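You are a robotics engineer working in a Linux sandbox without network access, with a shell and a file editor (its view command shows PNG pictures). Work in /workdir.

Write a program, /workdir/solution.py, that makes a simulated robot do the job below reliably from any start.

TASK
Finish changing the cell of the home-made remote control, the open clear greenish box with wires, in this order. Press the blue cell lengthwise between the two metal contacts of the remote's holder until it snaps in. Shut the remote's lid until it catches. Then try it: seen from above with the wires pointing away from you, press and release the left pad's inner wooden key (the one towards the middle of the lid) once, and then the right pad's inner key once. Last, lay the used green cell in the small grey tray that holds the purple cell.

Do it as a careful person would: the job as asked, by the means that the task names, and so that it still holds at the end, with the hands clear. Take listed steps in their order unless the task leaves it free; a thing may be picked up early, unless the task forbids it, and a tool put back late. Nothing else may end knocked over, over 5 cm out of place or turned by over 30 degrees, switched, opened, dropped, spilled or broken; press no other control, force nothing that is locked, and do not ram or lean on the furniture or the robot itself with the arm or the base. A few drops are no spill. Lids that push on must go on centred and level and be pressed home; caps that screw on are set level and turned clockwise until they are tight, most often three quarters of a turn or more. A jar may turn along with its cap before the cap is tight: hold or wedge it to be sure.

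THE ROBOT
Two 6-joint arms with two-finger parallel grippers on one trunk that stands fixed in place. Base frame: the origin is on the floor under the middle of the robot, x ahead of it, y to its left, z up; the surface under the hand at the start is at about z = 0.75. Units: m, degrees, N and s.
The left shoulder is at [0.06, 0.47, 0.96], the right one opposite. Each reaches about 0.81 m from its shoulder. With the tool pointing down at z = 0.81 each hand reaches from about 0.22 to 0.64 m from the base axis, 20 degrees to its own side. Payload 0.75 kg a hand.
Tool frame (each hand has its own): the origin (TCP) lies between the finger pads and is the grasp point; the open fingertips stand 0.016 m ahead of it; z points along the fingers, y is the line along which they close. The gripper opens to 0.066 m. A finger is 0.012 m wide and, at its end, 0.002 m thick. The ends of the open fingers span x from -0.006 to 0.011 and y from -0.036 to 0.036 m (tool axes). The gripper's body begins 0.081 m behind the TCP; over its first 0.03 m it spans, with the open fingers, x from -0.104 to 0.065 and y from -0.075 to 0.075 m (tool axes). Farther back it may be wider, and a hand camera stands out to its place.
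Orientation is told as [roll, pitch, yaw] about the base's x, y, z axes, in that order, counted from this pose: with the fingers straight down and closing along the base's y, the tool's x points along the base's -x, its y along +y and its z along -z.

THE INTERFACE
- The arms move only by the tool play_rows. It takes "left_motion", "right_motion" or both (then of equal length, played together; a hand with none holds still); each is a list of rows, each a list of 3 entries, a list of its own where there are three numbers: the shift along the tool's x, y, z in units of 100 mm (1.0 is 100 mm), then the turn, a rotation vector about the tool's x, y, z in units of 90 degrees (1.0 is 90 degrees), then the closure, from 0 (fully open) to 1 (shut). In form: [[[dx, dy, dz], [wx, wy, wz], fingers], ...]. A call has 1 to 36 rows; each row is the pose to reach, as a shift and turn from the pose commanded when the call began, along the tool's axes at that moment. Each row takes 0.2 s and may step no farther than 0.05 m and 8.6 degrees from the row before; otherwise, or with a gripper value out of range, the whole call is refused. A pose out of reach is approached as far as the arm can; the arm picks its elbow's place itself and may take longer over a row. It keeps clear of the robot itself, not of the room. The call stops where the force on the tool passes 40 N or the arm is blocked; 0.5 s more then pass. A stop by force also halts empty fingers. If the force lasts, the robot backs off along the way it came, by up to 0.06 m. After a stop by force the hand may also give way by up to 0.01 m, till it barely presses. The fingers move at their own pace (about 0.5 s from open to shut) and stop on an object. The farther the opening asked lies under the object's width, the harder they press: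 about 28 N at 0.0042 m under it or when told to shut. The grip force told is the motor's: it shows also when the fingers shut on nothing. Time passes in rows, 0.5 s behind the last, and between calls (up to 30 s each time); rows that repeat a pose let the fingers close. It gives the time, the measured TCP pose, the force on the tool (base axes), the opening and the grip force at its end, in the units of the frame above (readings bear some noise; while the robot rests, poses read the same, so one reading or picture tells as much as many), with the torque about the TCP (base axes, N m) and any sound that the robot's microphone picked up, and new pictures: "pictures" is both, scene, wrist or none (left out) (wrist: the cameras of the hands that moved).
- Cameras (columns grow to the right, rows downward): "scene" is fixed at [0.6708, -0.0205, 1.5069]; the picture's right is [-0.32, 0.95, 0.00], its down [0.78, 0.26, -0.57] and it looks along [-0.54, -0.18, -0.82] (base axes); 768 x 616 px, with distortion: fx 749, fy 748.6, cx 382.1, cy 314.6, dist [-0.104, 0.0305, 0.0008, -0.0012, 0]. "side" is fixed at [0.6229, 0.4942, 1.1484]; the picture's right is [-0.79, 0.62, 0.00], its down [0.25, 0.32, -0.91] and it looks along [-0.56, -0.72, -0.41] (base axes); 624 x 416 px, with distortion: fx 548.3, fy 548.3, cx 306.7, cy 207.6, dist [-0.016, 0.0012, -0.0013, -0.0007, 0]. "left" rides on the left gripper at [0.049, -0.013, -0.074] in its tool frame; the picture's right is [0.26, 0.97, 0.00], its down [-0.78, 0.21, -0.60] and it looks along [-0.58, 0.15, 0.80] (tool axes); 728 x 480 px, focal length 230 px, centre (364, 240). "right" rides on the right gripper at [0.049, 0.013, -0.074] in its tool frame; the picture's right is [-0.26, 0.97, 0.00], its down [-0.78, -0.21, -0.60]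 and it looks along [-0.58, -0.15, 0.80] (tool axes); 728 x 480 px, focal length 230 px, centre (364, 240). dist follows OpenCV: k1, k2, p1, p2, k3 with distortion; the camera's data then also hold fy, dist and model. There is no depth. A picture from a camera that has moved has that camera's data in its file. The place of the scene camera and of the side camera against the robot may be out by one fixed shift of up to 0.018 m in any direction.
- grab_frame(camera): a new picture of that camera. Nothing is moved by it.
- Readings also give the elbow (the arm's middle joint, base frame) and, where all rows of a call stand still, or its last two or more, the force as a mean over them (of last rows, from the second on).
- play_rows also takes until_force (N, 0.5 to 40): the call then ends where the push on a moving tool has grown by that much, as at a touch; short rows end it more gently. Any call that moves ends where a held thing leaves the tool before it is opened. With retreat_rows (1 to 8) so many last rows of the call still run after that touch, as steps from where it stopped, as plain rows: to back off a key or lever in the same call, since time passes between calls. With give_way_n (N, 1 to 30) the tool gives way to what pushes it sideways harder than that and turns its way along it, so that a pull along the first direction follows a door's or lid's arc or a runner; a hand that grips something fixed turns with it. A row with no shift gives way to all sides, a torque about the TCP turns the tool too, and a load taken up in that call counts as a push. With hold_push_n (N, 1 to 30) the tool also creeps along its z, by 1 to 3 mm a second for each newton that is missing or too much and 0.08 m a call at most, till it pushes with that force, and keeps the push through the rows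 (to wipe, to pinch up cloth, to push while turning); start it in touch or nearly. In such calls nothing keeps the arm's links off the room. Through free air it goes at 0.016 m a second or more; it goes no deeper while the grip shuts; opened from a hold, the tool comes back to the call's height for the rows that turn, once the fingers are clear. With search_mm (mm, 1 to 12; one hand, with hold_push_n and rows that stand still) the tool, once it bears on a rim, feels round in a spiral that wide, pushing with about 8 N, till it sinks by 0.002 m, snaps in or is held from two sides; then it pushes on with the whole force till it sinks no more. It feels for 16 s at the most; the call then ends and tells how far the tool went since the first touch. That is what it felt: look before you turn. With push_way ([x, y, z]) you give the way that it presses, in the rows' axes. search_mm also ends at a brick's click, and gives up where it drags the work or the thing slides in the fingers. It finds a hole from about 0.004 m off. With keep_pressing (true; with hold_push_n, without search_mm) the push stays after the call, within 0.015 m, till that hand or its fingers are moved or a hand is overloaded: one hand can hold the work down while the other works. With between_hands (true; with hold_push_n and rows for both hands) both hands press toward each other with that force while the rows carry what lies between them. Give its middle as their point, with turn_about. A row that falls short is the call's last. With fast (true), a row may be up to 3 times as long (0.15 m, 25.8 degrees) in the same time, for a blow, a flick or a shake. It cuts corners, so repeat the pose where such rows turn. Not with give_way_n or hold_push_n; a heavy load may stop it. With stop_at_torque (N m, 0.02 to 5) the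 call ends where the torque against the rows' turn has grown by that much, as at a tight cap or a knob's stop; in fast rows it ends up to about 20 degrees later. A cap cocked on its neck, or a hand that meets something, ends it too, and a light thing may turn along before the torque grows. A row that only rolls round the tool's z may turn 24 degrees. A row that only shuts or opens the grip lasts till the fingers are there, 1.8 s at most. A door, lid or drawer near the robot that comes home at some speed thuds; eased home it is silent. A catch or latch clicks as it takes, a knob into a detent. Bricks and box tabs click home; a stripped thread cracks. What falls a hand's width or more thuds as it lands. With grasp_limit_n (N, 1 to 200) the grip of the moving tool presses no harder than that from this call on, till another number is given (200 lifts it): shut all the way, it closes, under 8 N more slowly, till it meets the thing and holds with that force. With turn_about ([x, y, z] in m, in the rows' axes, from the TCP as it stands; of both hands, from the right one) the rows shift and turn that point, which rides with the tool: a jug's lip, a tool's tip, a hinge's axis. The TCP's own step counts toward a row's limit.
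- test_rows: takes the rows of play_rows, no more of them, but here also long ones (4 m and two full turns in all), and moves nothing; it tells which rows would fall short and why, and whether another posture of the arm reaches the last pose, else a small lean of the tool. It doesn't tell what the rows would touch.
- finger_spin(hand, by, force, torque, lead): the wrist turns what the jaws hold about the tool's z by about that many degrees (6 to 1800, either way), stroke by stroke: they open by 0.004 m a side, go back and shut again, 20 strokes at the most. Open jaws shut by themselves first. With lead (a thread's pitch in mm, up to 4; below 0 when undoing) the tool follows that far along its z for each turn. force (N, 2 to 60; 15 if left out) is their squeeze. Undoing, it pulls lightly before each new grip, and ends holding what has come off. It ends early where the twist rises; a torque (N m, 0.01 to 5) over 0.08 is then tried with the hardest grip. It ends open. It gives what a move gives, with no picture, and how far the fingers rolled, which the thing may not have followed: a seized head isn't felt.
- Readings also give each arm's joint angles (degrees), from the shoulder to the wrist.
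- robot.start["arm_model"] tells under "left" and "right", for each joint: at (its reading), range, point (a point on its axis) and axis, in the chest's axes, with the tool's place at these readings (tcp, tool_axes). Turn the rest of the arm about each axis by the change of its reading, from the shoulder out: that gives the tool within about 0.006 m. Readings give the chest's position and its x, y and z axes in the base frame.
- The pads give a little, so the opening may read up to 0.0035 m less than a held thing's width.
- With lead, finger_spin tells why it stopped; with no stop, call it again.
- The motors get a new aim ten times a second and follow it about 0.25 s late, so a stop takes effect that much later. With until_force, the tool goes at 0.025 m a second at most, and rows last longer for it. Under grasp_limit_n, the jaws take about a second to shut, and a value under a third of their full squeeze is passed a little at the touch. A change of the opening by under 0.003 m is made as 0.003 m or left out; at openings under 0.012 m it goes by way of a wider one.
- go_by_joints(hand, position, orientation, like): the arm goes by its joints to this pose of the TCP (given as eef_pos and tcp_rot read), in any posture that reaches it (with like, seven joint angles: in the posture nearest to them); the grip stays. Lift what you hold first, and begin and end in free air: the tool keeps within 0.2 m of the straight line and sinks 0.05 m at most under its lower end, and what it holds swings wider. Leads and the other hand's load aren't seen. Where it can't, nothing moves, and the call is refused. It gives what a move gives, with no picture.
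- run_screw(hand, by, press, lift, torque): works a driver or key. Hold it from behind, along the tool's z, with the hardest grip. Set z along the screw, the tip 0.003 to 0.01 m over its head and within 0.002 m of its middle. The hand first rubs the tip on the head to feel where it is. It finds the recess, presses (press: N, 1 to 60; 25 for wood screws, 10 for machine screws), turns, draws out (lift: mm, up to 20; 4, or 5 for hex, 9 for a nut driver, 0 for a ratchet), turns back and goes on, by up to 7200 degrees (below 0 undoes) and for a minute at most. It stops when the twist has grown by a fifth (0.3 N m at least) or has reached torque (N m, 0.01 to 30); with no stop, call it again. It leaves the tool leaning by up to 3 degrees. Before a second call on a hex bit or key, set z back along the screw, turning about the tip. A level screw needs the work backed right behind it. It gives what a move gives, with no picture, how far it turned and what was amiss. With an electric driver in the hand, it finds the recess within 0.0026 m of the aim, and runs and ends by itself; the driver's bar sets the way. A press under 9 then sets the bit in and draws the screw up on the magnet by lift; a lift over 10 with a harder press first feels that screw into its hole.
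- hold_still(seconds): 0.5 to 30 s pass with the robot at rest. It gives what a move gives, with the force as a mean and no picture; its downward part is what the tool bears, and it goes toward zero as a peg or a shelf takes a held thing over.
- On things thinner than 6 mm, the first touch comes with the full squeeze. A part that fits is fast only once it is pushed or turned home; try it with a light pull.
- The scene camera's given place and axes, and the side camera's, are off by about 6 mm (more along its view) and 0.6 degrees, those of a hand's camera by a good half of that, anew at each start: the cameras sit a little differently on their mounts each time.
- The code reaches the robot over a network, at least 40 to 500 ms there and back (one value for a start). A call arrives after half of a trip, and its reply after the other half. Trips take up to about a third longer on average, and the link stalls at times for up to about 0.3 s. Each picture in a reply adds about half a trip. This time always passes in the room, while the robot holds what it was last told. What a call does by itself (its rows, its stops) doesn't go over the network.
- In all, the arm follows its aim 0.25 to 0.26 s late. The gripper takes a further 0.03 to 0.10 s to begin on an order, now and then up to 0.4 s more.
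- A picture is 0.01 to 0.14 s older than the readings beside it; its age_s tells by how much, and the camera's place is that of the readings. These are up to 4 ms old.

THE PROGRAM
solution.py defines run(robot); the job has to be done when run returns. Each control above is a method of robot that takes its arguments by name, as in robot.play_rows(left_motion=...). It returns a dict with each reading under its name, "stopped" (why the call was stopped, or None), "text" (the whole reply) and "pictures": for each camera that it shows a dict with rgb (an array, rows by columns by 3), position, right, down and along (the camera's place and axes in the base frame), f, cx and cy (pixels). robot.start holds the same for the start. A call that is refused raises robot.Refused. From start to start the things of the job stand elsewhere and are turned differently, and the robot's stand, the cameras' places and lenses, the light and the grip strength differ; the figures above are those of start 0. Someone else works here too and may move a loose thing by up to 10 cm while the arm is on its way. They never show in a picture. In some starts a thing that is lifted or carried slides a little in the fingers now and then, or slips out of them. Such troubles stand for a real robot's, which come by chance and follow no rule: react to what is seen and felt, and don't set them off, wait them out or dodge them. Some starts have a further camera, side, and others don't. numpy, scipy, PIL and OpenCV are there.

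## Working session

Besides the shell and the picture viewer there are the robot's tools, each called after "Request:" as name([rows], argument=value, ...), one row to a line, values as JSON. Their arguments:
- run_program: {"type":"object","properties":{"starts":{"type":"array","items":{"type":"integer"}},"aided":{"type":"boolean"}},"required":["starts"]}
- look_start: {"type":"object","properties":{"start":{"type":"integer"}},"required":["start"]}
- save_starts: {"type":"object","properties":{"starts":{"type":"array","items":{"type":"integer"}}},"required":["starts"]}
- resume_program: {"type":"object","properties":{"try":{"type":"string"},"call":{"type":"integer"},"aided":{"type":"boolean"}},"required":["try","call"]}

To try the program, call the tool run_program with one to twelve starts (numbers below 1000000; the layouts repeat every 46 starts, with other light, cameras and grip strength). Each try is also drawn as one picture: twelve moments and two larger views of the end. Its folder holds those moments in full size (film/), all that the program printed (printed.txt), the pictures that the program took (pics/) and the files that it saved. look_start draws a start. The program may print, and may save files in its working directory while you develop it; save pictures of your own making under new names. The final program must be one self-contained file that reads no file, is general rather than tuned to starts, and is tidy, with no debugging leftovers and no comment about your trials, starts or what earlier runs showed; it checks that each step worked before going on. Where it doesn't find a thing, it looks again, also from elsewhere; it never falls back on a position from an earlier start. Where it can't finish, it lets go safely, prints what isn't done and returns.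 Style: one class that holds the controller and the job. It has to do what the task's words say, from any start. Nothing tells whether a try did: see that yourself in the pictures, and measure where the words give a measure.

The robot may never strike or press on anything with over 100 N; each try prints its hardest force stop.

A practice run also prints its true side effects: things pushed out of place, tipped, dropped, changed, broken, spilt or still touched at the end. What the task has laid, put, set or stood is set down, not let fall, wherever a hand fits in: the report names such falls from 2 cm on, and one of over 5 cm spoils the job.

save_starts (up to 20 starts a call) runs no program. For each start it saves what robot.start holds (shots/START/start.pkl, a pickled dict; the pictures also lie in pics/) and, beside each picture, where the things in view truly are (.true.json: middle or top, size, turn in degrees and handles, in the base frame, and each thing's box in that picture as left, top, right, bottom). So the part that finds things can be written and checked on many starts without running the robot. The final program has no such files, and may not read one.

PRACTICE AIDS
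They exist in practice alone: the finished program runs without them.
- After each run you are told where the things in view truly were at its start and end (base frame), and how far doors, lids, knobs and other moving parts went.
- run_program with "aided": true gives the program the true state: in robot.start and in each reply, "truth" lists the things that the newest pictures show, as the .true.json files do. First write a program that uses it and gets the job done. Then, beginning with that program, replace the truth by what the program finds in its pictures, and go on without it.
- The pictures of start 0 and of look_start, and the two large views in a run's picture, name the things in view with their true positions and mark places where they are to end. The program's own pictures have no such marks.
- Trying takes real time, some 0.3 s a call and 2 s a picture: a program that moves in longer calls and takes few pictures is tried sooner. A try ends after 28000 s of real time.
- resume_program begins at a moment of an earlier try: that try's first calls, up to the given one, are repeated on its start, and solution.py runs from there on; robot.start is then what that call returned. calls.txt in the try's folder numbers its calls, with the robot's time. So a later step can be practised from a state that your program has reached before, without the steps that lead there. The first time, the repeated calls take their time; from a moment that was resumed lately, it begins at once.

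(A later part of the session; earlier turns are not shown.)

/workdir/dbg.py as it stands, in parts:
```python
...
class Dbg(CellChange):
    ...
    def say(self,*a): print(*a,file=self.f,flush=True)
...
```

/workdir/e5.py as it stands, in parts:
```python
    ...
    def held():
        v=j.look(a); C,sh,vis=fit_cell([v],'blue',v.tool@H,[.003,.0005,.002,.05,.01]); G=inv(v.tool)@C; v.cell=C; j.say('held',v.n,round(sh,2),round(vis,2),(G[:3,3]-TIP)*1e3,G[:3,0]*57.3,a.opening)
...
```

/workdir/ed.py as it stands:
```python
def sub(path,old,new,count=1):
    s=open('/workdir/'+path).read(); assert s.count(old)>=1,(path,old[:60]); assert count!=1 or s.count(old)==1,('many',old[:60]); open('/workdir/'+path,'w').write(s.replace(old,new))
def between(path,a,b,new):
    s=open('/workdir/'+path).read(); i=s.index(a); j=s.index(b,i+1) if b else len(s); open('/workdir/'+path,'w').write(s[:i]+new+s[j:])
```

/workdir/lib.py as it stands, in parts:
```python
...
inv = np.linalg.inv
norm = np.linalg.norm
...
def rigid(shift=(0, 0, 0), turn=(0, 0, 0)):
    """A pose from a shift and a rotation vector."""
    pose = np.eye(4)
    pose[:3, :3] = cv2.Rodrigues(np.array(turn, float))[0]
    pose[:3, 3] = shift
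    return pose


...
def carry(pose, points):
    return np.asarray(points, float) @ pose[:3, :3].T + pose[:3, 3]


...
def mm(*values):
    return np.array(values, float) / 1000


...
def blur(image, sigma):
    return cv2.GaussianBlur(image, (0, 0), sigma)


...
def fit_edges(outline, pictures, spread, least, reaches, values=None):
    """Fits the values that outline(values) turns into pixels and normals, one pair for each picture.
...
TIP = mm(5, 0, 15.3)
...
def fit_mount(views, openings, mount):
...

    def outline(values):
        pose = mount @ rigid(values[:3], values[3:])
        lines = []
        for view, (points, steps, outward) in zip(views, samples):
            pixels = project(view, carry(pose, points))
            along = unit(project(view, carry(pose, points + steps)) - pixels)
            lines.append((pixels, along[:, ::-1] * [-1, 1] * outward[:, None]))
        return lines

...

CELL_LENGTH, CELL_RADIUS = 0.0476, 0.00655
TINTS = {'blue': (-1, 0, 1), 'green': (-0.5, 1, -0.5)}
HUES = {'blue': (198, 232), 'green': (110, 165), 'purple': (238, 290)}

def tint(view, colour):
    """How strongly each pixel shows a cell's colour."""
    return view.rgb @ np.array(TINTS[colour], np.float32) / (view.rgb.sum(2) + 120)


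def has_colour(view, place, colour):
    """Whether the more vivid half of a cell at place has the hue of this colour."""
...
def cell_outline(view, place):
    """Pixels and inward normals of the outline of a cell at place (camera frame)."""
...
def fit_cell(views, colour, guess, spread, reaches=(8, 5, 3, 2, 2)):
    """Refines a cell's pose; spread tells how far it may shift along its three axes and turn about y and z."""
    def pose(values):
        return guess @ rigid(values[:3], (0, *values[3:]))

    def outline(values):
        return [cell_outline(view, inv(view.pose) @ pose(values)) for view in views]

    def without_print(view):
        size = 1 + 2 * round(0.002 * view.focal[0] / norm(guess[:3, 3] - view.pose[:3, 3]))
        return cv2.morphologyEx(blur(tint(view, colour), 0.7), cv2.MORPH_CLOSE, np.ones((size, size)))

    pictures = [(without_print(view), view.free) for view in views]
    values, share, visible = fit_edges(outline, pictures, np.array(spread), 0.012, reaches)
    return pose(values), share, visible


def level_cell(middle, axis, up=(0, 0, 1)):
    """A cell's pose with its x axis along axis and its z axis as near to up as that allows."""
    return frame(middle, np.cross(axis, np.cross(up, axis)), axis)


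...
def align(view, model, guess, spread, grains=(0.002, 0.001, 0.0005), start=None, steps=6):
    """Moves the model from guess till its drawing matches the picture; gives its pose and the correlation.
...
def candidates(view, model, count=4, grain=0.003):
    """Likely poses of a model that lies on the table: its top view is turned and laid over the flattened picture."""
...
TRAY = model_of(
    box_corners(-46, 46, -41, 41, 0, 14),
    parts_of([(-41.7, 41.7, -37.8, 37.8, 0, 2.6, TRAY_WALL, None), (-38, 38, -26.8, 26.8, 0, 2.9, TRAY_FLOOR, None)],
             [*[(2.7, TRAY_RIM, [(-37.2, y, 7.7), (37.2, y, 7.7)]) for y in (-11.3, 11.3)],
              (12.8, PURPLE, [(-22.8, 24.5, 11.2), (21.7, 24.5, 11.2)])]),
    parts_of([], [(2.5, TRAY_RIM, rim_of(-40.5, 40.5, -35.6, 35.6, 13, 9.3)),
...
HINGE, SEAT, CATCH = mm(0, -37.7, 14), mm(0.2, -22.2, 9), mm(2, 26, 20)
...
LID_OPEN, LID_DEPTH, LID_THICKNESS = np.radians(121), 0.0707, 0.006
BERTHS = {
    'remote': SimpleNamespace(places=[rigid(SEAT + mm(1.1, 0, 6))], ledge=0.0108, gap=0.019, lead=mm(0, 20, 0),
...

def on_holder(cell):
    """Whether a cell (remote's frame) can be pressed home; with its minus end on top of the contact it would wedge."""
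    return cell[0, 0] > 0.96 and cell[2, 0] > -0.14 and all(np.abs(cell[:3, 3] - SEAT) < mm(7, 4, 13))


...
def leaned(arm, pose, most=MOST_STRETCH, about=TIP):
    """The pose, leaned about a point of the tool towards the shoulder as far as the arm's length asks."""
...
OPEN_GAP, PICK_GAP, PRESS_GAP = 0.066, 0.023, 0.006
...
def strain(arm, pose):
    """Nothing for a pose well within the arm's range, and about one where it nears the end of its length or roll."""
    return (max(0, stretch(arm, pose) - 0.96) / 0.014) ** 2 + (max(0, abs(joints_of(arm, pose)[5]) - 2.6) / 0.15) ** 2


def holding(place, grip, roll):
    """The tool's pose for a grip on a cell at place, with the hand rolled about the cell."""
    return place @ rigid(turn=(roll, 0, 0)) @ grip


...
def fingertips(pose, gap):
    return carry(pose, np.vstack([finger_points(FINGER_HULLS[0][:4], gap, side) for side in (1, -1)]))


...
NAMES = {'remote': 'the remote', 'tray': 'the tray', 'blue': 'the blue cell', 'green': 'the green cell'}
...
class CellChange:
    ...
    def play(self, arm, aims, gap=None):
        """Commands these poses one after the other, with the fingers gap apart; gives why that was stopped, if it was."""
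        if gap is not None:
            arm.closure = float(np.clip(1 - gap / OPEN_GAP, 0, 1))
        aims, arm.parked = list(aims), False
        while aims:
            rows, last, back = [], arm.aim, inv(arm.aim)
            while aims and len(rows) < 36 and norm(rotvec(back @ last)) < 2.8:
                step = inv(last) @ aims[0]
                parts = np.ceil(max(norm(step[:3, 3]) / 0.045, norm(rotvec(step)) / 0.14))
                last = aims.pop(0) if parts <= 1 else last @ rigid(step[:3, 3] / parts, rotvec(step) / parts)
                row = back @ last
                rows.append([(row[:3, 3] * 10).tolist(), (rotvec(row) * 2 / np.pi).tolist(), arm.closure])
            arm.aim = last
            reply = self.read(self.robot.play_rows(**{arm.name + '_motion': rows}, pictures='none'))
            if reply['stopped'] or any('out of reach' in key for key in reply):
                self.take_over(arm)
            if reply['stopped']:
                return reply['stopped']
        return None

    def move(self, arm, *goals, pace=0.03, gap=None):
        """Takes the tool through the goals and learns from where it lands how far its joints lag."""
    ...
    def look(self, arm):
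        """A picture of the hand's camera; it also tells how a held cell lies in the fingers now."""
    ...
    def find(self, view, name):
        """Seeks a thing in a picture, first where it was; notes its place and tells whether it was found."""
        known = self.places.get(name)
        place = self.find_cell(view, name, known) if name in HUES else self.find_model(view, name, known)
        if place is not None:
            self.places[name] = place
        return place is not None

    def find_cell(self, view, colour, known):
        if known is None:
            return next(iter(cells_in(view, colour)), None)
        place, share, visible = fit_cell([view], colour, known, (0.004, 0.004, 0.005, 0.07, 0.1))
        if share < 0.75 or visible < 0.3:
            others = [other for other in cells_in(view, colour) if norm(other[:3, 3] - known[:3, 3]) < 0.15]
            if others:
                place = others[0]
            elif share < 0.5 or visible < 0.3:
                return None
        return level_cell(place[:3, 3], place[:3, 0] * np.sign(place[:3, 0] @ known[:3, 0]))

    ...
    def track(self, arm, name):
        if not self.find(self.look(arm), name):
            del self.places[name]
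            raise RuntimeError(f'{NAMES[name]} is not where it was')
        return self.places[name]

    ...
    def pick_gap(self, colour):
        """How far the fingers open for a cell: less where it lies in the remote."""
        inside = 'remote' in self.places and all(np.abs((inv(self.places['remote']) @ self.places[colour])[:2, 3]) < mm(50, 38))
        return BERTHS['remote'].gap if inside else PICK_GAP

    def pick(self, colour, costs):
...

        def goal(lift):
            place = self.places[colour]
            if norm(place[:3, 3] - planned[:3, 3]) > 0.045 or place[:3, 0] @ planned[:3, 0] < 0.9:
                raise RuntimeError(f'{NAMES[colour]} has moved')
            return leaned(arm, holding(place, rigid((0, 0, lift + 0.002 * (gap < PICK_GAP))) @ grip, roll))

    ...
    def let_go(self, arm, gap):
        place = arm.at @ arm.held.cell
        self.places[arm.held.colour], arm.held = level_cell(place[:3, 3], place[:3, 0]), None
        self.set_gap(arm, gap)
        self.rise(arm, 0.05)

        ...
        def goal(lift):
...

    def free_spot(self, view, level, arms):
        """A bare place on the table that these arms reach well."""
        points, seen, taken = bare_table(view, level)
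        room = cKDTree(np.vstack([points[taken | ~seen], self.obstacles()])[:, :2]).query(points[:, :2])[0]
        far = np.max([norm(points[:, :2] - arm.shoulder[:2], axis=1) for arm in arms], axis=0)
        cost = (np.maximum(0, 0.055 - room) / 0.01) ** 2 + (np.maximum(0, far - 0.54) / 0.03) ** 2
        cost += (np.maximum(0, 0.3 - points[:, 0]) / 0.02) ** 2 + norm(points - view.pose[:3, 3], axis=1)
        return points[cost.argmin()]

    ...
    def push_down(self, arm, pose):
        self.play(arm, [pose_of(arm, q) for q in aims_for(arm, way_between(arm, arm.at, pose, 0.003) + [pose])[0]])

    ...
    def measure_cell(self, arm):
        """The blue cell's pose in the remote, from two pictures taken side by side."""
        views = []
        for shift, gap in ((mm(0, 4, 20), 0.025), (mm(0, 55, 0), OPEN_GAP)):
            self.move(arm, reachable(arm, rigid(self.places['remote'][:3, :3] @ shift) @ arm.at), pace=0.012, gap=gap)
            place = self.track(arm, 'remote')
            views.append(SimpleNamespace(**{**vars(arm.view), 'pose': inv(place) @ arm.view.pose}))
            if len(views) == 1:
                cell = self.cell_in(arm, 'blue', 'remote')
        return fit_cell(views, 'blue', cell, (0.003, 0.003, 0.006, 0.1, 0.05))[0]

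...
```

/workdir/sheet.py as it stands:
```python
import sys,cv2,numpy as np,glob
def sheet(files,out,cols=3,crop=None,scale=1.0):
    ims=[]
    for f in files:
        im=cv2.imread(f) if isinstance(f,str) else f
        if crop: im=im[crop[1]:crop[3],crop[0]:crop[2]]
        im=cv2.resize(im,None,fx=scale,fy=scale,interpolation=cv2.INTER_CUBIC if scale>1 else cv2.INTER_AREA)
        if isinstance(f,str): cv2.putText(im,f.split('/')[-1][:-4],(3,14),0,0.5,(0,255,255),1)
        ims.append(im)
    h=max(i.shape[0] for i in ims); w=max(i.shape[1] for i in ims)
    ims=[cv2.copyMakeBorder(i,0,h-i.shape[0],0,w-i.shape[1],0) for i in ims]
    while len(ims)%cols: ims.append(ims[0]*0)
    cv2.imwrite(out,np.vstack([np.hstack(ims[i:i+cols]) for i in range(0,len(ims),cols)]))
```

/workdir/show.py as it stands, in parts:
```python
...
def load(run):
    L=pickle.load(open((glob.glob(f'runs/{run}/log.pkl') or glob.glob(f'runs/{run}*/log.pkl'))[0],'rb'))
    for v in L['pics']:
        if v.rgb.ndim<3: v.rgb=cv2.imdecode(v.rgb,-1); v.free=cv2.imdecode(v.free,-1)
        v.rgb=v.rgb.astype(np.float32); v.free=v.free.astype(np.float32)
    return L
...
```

View /workdir/v/a.png

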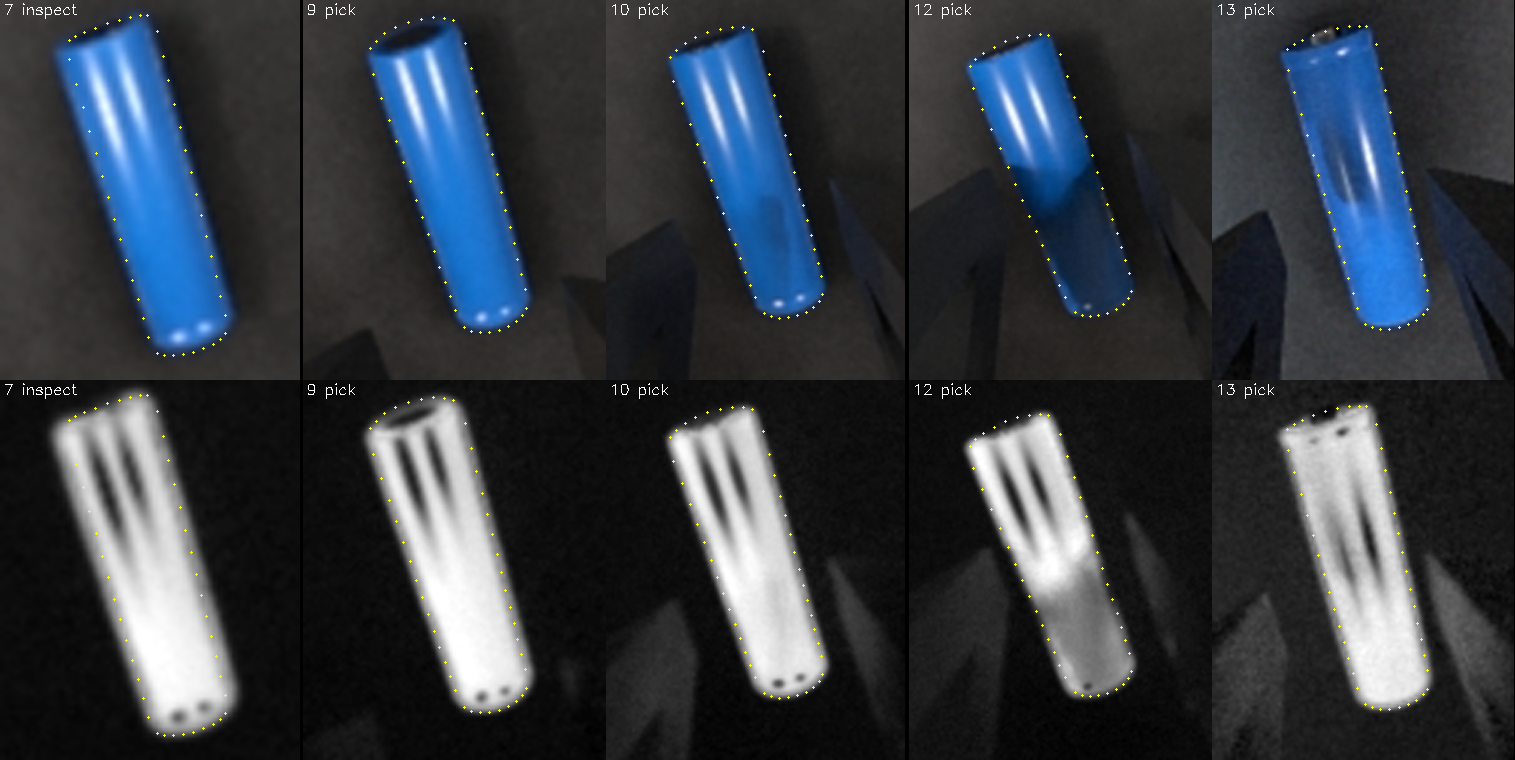

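```bash
cd /workdir; cat > c5.py <<'E'
from show import *
import lib
cv2.setNumThreads(1)
def variants(v,n):
    w=np.array(TINTS[n],np.float32); lin=(v.rgb/255)**2.2
    return dict(norm=tint(v,n),raw=v.rgb@w/400,lin=lin@w*.7)
def fit(v,img,guess,spread,least):
    size=1+2*round(0.002*v.focal[0]/norm(guess[:3,3]-v.pose[:3,3])); img=cv2.morphologyEx(blur(img,.7),cv2.MORPH_CLOSE,np.ones((size,size)))
    pose=lambda x: guess@rigid(x[:3],(0,*x[3:5]))
    def outline(x):
        p,n=cell_outline(v,inv(v.pose)@pose(x)); return [(p-n*x[5],n)]
    x,sh,vis=fit_edges(outline,[(img,v.free)],np.array(spread),least,(6,4,3,2,2)); return pose(x),x[5],sh
if __name__=='__main__':
  D=[]
  for r in sorted(glob.glob('runs/0[01][089]_*/log.pkl')):
    P=load(r.split('/')[1])['pics']; g=[]
    for v in P:
        n=[k for k in v.found if k in TINTS]
        if v.tag=='pick' and n and has_colour(v,v.found[n[0]],n[0]): g.append((v,n[0]))
        elif g:
            if len(g)>=4: D.append((r[5:-8],g))
            g=[]
  seen=set(); keep=[]
  for r,g in D:
    key=(r,g[0][1],g[0][0].cam)
    if key in seen: continue
    seen.add(key); keep.append((r,g))
  pickle.dump(keep,open('picks.pkl','wb'))
  for r,g in keep:
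    o=f'{r:12s} {g[0][1][0]} {g[0][0].cam[0]}'
    for name in ('norm','raw','lin'):
        R=[]
        for v,n in g[:4]:
            C=v.found[n]; C=level_cell(C[:3,3],C[:3,0]*(1,1,0)); im=variants(v,n)[name]
            P,b,sh=fit(v,im,C,(.004,.004,.01,.04,.1,2),.008); P0,_,sh0=fit(v,im,C,(.004,.004,.01,.07,.1,.001),.008); R.append((b,(P[2,3]-.757)*1e3,(P0[2,3]-.757)*1e3,sh0))
        R=np.array(R); o+=f' | b{R[:,0].mean():5.1f} z'+' '.join('%3.0f'%x for x in R[:,1])+' z0'+' '.join('%3.0f'%x for x in R[:,2])+' %.2f'%R[:,3].mean()
    print(o)
E
python c5.py
```

```text
008_start13  b r | b  0.7 z  5   3   4   4 z0 10   7   6   6 0.97 | b  0.6 z  4   1   2   2 z0  7   4   5   5 0.97 | b  0.5 z  3   0   1   1 z0  4   2   3   2 0.85
008_start13  g l | b  1.0 z  3   3   3   4 z0  8   7   6   6 0.85 | b  0.7 z  0  -2   3   3 z0  4   4   5   5 0.94 | b  0.6 z -1  -3  -2   3 z0  1   1   3   5 0.89
009_start1   b l | b  0.9 z  5   3  -1  -2 z0  8   4   3   1 0.93 | b  0.5 z  2   1  -1  -1 z0  4   2   1   0 1.00 | b  0.5 z  0  -1  -1  -1 z0  2   1   1   3 0.89
009_start26  b r | b  0.6 z -3   1   1   1 z0  4   6   5   3 0.94 | b  0.7 z -8  -7  -0   0 z0 -1   3   4   3 0.92 | b  0.7 z-10  -8  -7   3 z0 -3   1   3   5 0.81
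009_start26  g l | b  0.3 z  4   6   5   3 z0  6   7   5   5 0.94 | b  0.5 z -1  -4   4   3 z0  3   4   6   5 0.96 | b -1.1 z  6   2   8   3 z0 -0  -2   5   5 0.87
009_start28  b r | b  1.4 z -2  -3   0   0 z0  8   4   4   3 0.92 | b  1.0 z -1  -3  -3  -4 z0  2   1   3   2 0.93 | b  0.9 z -3  -4  -5  -4 z0 -0  -0   2   1 0.90
009_start28  b l | b  0.4 z  2   2   2   3 z0  7   4   4   4 0.93 | b  0.4 z  0  -3  -3   2 z0  2   2   1   3 0.95 | b  0.5 z -1  -4  -3  -3 z0 -1  -1   0   1 0.93
009_start28  g l | b  0.9 z  2   2   2   2 z0  9   6   4   3 0.93 | b  0.6 z  1   2   1   1 z0  5   4   3   2 0.98 | b  0.4 z  1   0   1   0 z0  2   2   2   2 0.94
010_start1   b l | b  1.2 z  0  -1   0  -0 z0  8   4   2   1 0.92 | b  0.6 z  1   0  -1  -1 z0  3   2   1   0 1.00 | b  0.5 z  0  -1  -1  -1 z0  2   1   0   0 0.91
010_start12  b r | b  0.1 z  4   4   3   3 z0  8   5   3   3 0.98 | b  0.2 z  3   3   2   3 z0  5   4   3   3 0.98 | b  0.2 z  1   1   1   3 z0  3   3   3   2 0.79
010_start12  g l | b  1.6 z -4  -2  -1   3 z0  6   5   5   5 0.83 | b  1.3 z -5  -3  -3  -1 z0  2   2   4   4 0.82 | b  1.1 z -7  -4  -4  -2 z0 -2   0   3   1 0.82
010_start13  b r | b  1.9 z  0  -1  -1   2 z0 11   7   5   5 0.85 | b  1.0 z  2  -0  -1   0 z0  6   4   5   4 0.95 | b  0.8 z -1  -2  -2  -1 z0  1   2   3   3 0.87
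010_start13  g l | b  0.4 z  9   7   7   4 z0 13   9   7   5 0.89 | b  0.7 z  5   3   4   3 z0  8   6   6   5 0.93 | b  0.8 z  3   2   2   3 z0  5   5   5   2 0.85
010_start2   b r | b  1.1 z  1   1   2   4 z0  9   6   7   5 0.87 | b  0.9 z  1  -1  -0   3 z0  5   3   5   5 0.95 | b  0.9 z -1  -2  -1   1 z0  2   2   4   3 0.87
010_start2   b l | b  1.3 z -3  -2   2   1 z0  7   5   5   3 0.90 | b  0.8 z -2  -4   0   1 z0  2   4   5   3 0.94 | b  0.9 z -3  -5  -4  -3 z0 -1   1   2   1 0.85
010_start2   g l | b  1.2 z -2   0  -3   1 z0  5   8   7   5 0.93 | b  1.1 z -6  -7  -4  -1 z0 -0   1   4   4 0.92 | b  0.5 z -4  -7  -4  -1 z0 -3  -2  -0   1 0.93
010_start22  b r | b  2.1 z -4  -1  -1  -0 z0  7  12   7   4 0.72 | b  1.2 z -4  -5  -2  -0 z0  4   7   5   4 0.92 | b  0.9 z -6  -6  -2  -0 z0 -1   3   4   3 0.88
010_start9   b r | b  0.7 z  6   5   5   3 z0 13   8   7   5 0.96 | b  0.5 z  6   4   3   3 z0  9   6   5   5 1.00 | b  0.5 z  5   3   2   2 z0  5   5   4   4 0.90
```

```bash
cd /workdir; python - <<'E'
from ed import *
C='src/30_cells.py'; J='src/60_job.py'; M='src/38_models.py'
sub(C,"""    def outline(values):
        return [cell_outline(view, inv(view.pose) @ pose(values)) for view in views]
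""","""    def outline(values):
        lines = [cell_outline(view, inv(view.pose) @ pose(values)) for view in views]
        return [(pixels - (HALO + values[5]) * inward, inward) for pixels, inward in lines]
""")
sub(C,"(0, *values[3:]))","(0, *values[3:5]))")
sub(C,"cv2.morphologyEx(blur(tint(view, colour), 0.7),","cv2.morphologyEx(blur(view.rgb @ np.float32(TINTS[colour]), 0.7),")
sub(C,"np.array(spread), 0.012, reaches)","np.array([*spread, HALO]), 3.5, reaches)")
sub(C,"CELL_LENGTH, CELL_RADIUS = 0.0476, 0.00655\n","CELL_LENGTH, CELL_RADIUS = 0.0476, 0.00655\nHALO = 0.3  # pixels by which blur widens a cell\n")
sub(J,"""        place, share, visible = fit_cell([view], colour, known, (0.004, 0.004, 0.005, 0.07, 0.1))
""","""        level = level_cell(known[:3, 3], known[:3, 0] * (1, 1, 0))
        place, share, visible = fit_cell([view], colour, level, (0.004, 0.004, 0.007, 0.06, 0.1))
""")
sub(J,"(0.003, 0.003, 0.006, 0.1, 0.05))[0]","(0.003, 0.003, 0.006, 0.2, 0.05))[0]")
between(M,"BERTHS = {","def on_holder","""
# Where a cell is laid, the ways it goes there (shifts in mm, and degrees by which its plus end is raised), and the fingers' gap.
BERTHS = {
    'remote': SimpleNamespace(places=[rigid(SEAT + mm(0, 0, 8), (0, -0.07, 0))], gap=0.019, lead=mm(0, 20, 0),
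                              way=[rigid(mm(3.7, 0, 2.8), (0, -0.07, 0)), rigid(mm(-2, 0, 1.2), (0, -0.07, 0)),
                                   rigid(mm(-3.7, 0, -3), (0, 0.07, 0))], lifts=mm(23, 13, 5, 0), tolerance=mm(2, 1.6, 1.8)),
    'tray': SimpleNamespace(places=[rigid(mm(0, -0.5, 12), (0, 0, yaw)) for yaw in (0, np.pi)], gap=0.018, lead=0,
                            way=[np.eye(4)], lifts=mm(28, 14, 0), tolerance=mm(5, 2.5, 3))}


""")
between(J,"        def goal(lift):\n            grip = inv(arm.held.cell)","    def free_spot",'''        def goal(lift, step=berth.way[0]):
            aside = rigid(np.multiply(berth.lead, lift > 0.02))
            pose = self.places[name] @ aside @ holding(target @ step, rigid((0, 0, lift)) @ inv(arm.held.cell), roll)
            if lift < 0.02 and strain(arm, pose) > cost + 25:
                raise RuntimeError(f'{NAMES[name]} has moved out of reach for this grip')
            return leaned(arm, pose, about=arm.held.cell[:3, 3])

        for _ in range(4):
            self.approach(arm, name, goal, berth.lifts, berth.tolerance)
            if name == 'tray' or self.ease_in(arm, [goal(0, step) for step in berth.way[1:]]):
                return self.let_go(arm, berth.gap)
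        raise RuntimeError('the blue cell did not go between the contacts')

    def ease_in(self, arm, goals):
        """Slides the lowered minus end up to its contact and levels the cell; tells whether both ends are in."""
        self.move(arm, *goals, pace=0.002)
        cell = inv(self.track(arm, 'remote')) @ arm.at @ arm.held.cell
        return abs(cell[0, 3] - SEAT[0]) < 0.0022 and cell[2, 3] + 0.025 * abs(cell[2, 0]) < 0.0192

''')
sub(J,"""            if reply['stopped']:
                return reply['stopped']
""","""            if reply['stopped'] and (arm.held or 'left the tool' not in reply['stopped']):
                return reply['stopped']
""")
E
cat > x1.py <<'E'
_app=Dbg.approach
def approach(self,arm,name,goal,lifts,tol,gap=None):
    _app(self,arm,name,goal,lifts,tol,gap)
    if name in HUES and self.pick_gap(name)==PICK_GAP:
        keep=self.places[name]; z0=carry(arm.at,TIP)[2]; self.stack.append('touch')
        self.push_down(arm,leaned(arm,rigid((0,0,-0.011))@arm.at)); v=self.look(arm); self.find(v,name); self.stack.pop()
        low=fingertips(arm.at,arm.opening)[:,2].min(); v.low=low
        self.say('   TOUCH',name,'went %.1f'%((z0-carry(arm.at,TIP)[2])*1e3),'cell over lowest tip %.1f'%((self.places[name][2,3]-low)*1e3))
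        self.places[name]=keep; self.move(arm,goal(0.012),pace=.008); self.move(arm,goal(0),pace=.008); self.track(arm,name)
Dbg.approach=approach
_ease=Dbg.ease_in
def ease_in(self,arm,goals):
    self.stack.append('ease'); r=_ease(self,arm,goals); self.stack.pop(); self.say('   EASE',r); return r
Dbg.ease_in=ease_in
E
./build.sh dbg.py x1.py; cat > c6.py <<'E'
from show import *
import lib
for run,ns in (('010_start9',(53,54,56,57,59)),):
  P=load(run)['pics']
  for n in ns:
    v=P[n]; c=candidates(v,TRAY,8); spread=[0.02]*3+[0.1]*3
    G=rigid((.34,.05,.75),(0,0,-np.pi/2)); p,s=align(v,TRAY,G,spread,(.004,.002,.001))
    print(n,v.cam,'truth start',round(s,2),p[:3,3]*1e3,[(round(float(norm(g[:2,3]-p[:2,3])*1e3)),round(np.degrees(np.arctan2(g[1,0],g[0,0])))) for g in c])
E
python c6.py
```

```text
53 scene truth start 0.46 [339.4  43.9 755.5] [(8, -88), (42, 96), (135, -80), (50, -176), (178, 96), (157, 32), (119, -128), (371, -96)]
54 side truth start 0.3 [342.1  35.7 739.1] [(94, 96), (68, -80), (85, -96), (162, -64), (51, 96), (102, 48), (179, 96), (414, 88)]
56 left truth start 0.41 [345.8  43.9 754. ] [(3, -88), (46, 96), (57, -24), (481, -88), (44, -72), (441, 80), (433, 168), (92, 144)]
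57 right truth start 0.36 [338.6  53.9 735.2] [(7, -88), (45, 88), (552, -88), (42, 168), (91, 136), (88, -40), (461, 160), (54, 88)]
59 right truth start 0.0 [340.  50. 750.] [(141, -80), (184, 96), (529, 0), (482, 128), (452, -96), (440, -176), (473, -96), (218, 0)]
```

```bash
cd /workdir; ls; wc -l src/*; ls runs | tail -20
```

```text
__pycache__
arm.py
ba.pkl
ba.py
base.py
build.sh
c1.py
c2.py
c3.py
c4.py
c5.py
c6.py
dbg.py
e3.py
e4.py
e5.py
ed.py
fing2.py
geo.py
lg.py
lib.py
lid.pkl
m0.py
mkmodels.py
model.pkl
old
picks.pkl
pics
red.py
refine.log
refine.py
refine2.py
res.py
rlid.py
rtray.py
runs
sheet.py
shots
show.py
shutviews.pkl
solution.py
src
start0
t1.py
t2.py
t3.py
t4.py
t5.py
t6.py
t7.py
t8.py
t9.py
tray.pkl
v
views.pkl
views.py
vis.py
x1.py
x2.py
   56 src/10_geometry.py
   90 src/20_pictures.py
   60 src/25_fingers.py
  105 src/30_cells.py
  184 src/35_align.py
   51 src/37_models.py
   55 src/38_models.py
  109 src/40_arm.py
   68 src/50_plan.py
  560 src/60_job.py
 1338 total
005_start12
005_start17
005_start19
006_start13
007_start10
007_start26
007_start8
008_start13
009_start1
009_start12
009_start26
009_start28
010_start1
010_start12
010_start13
010_start2
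010_start22
010_start9
011_start2
012_start1
```

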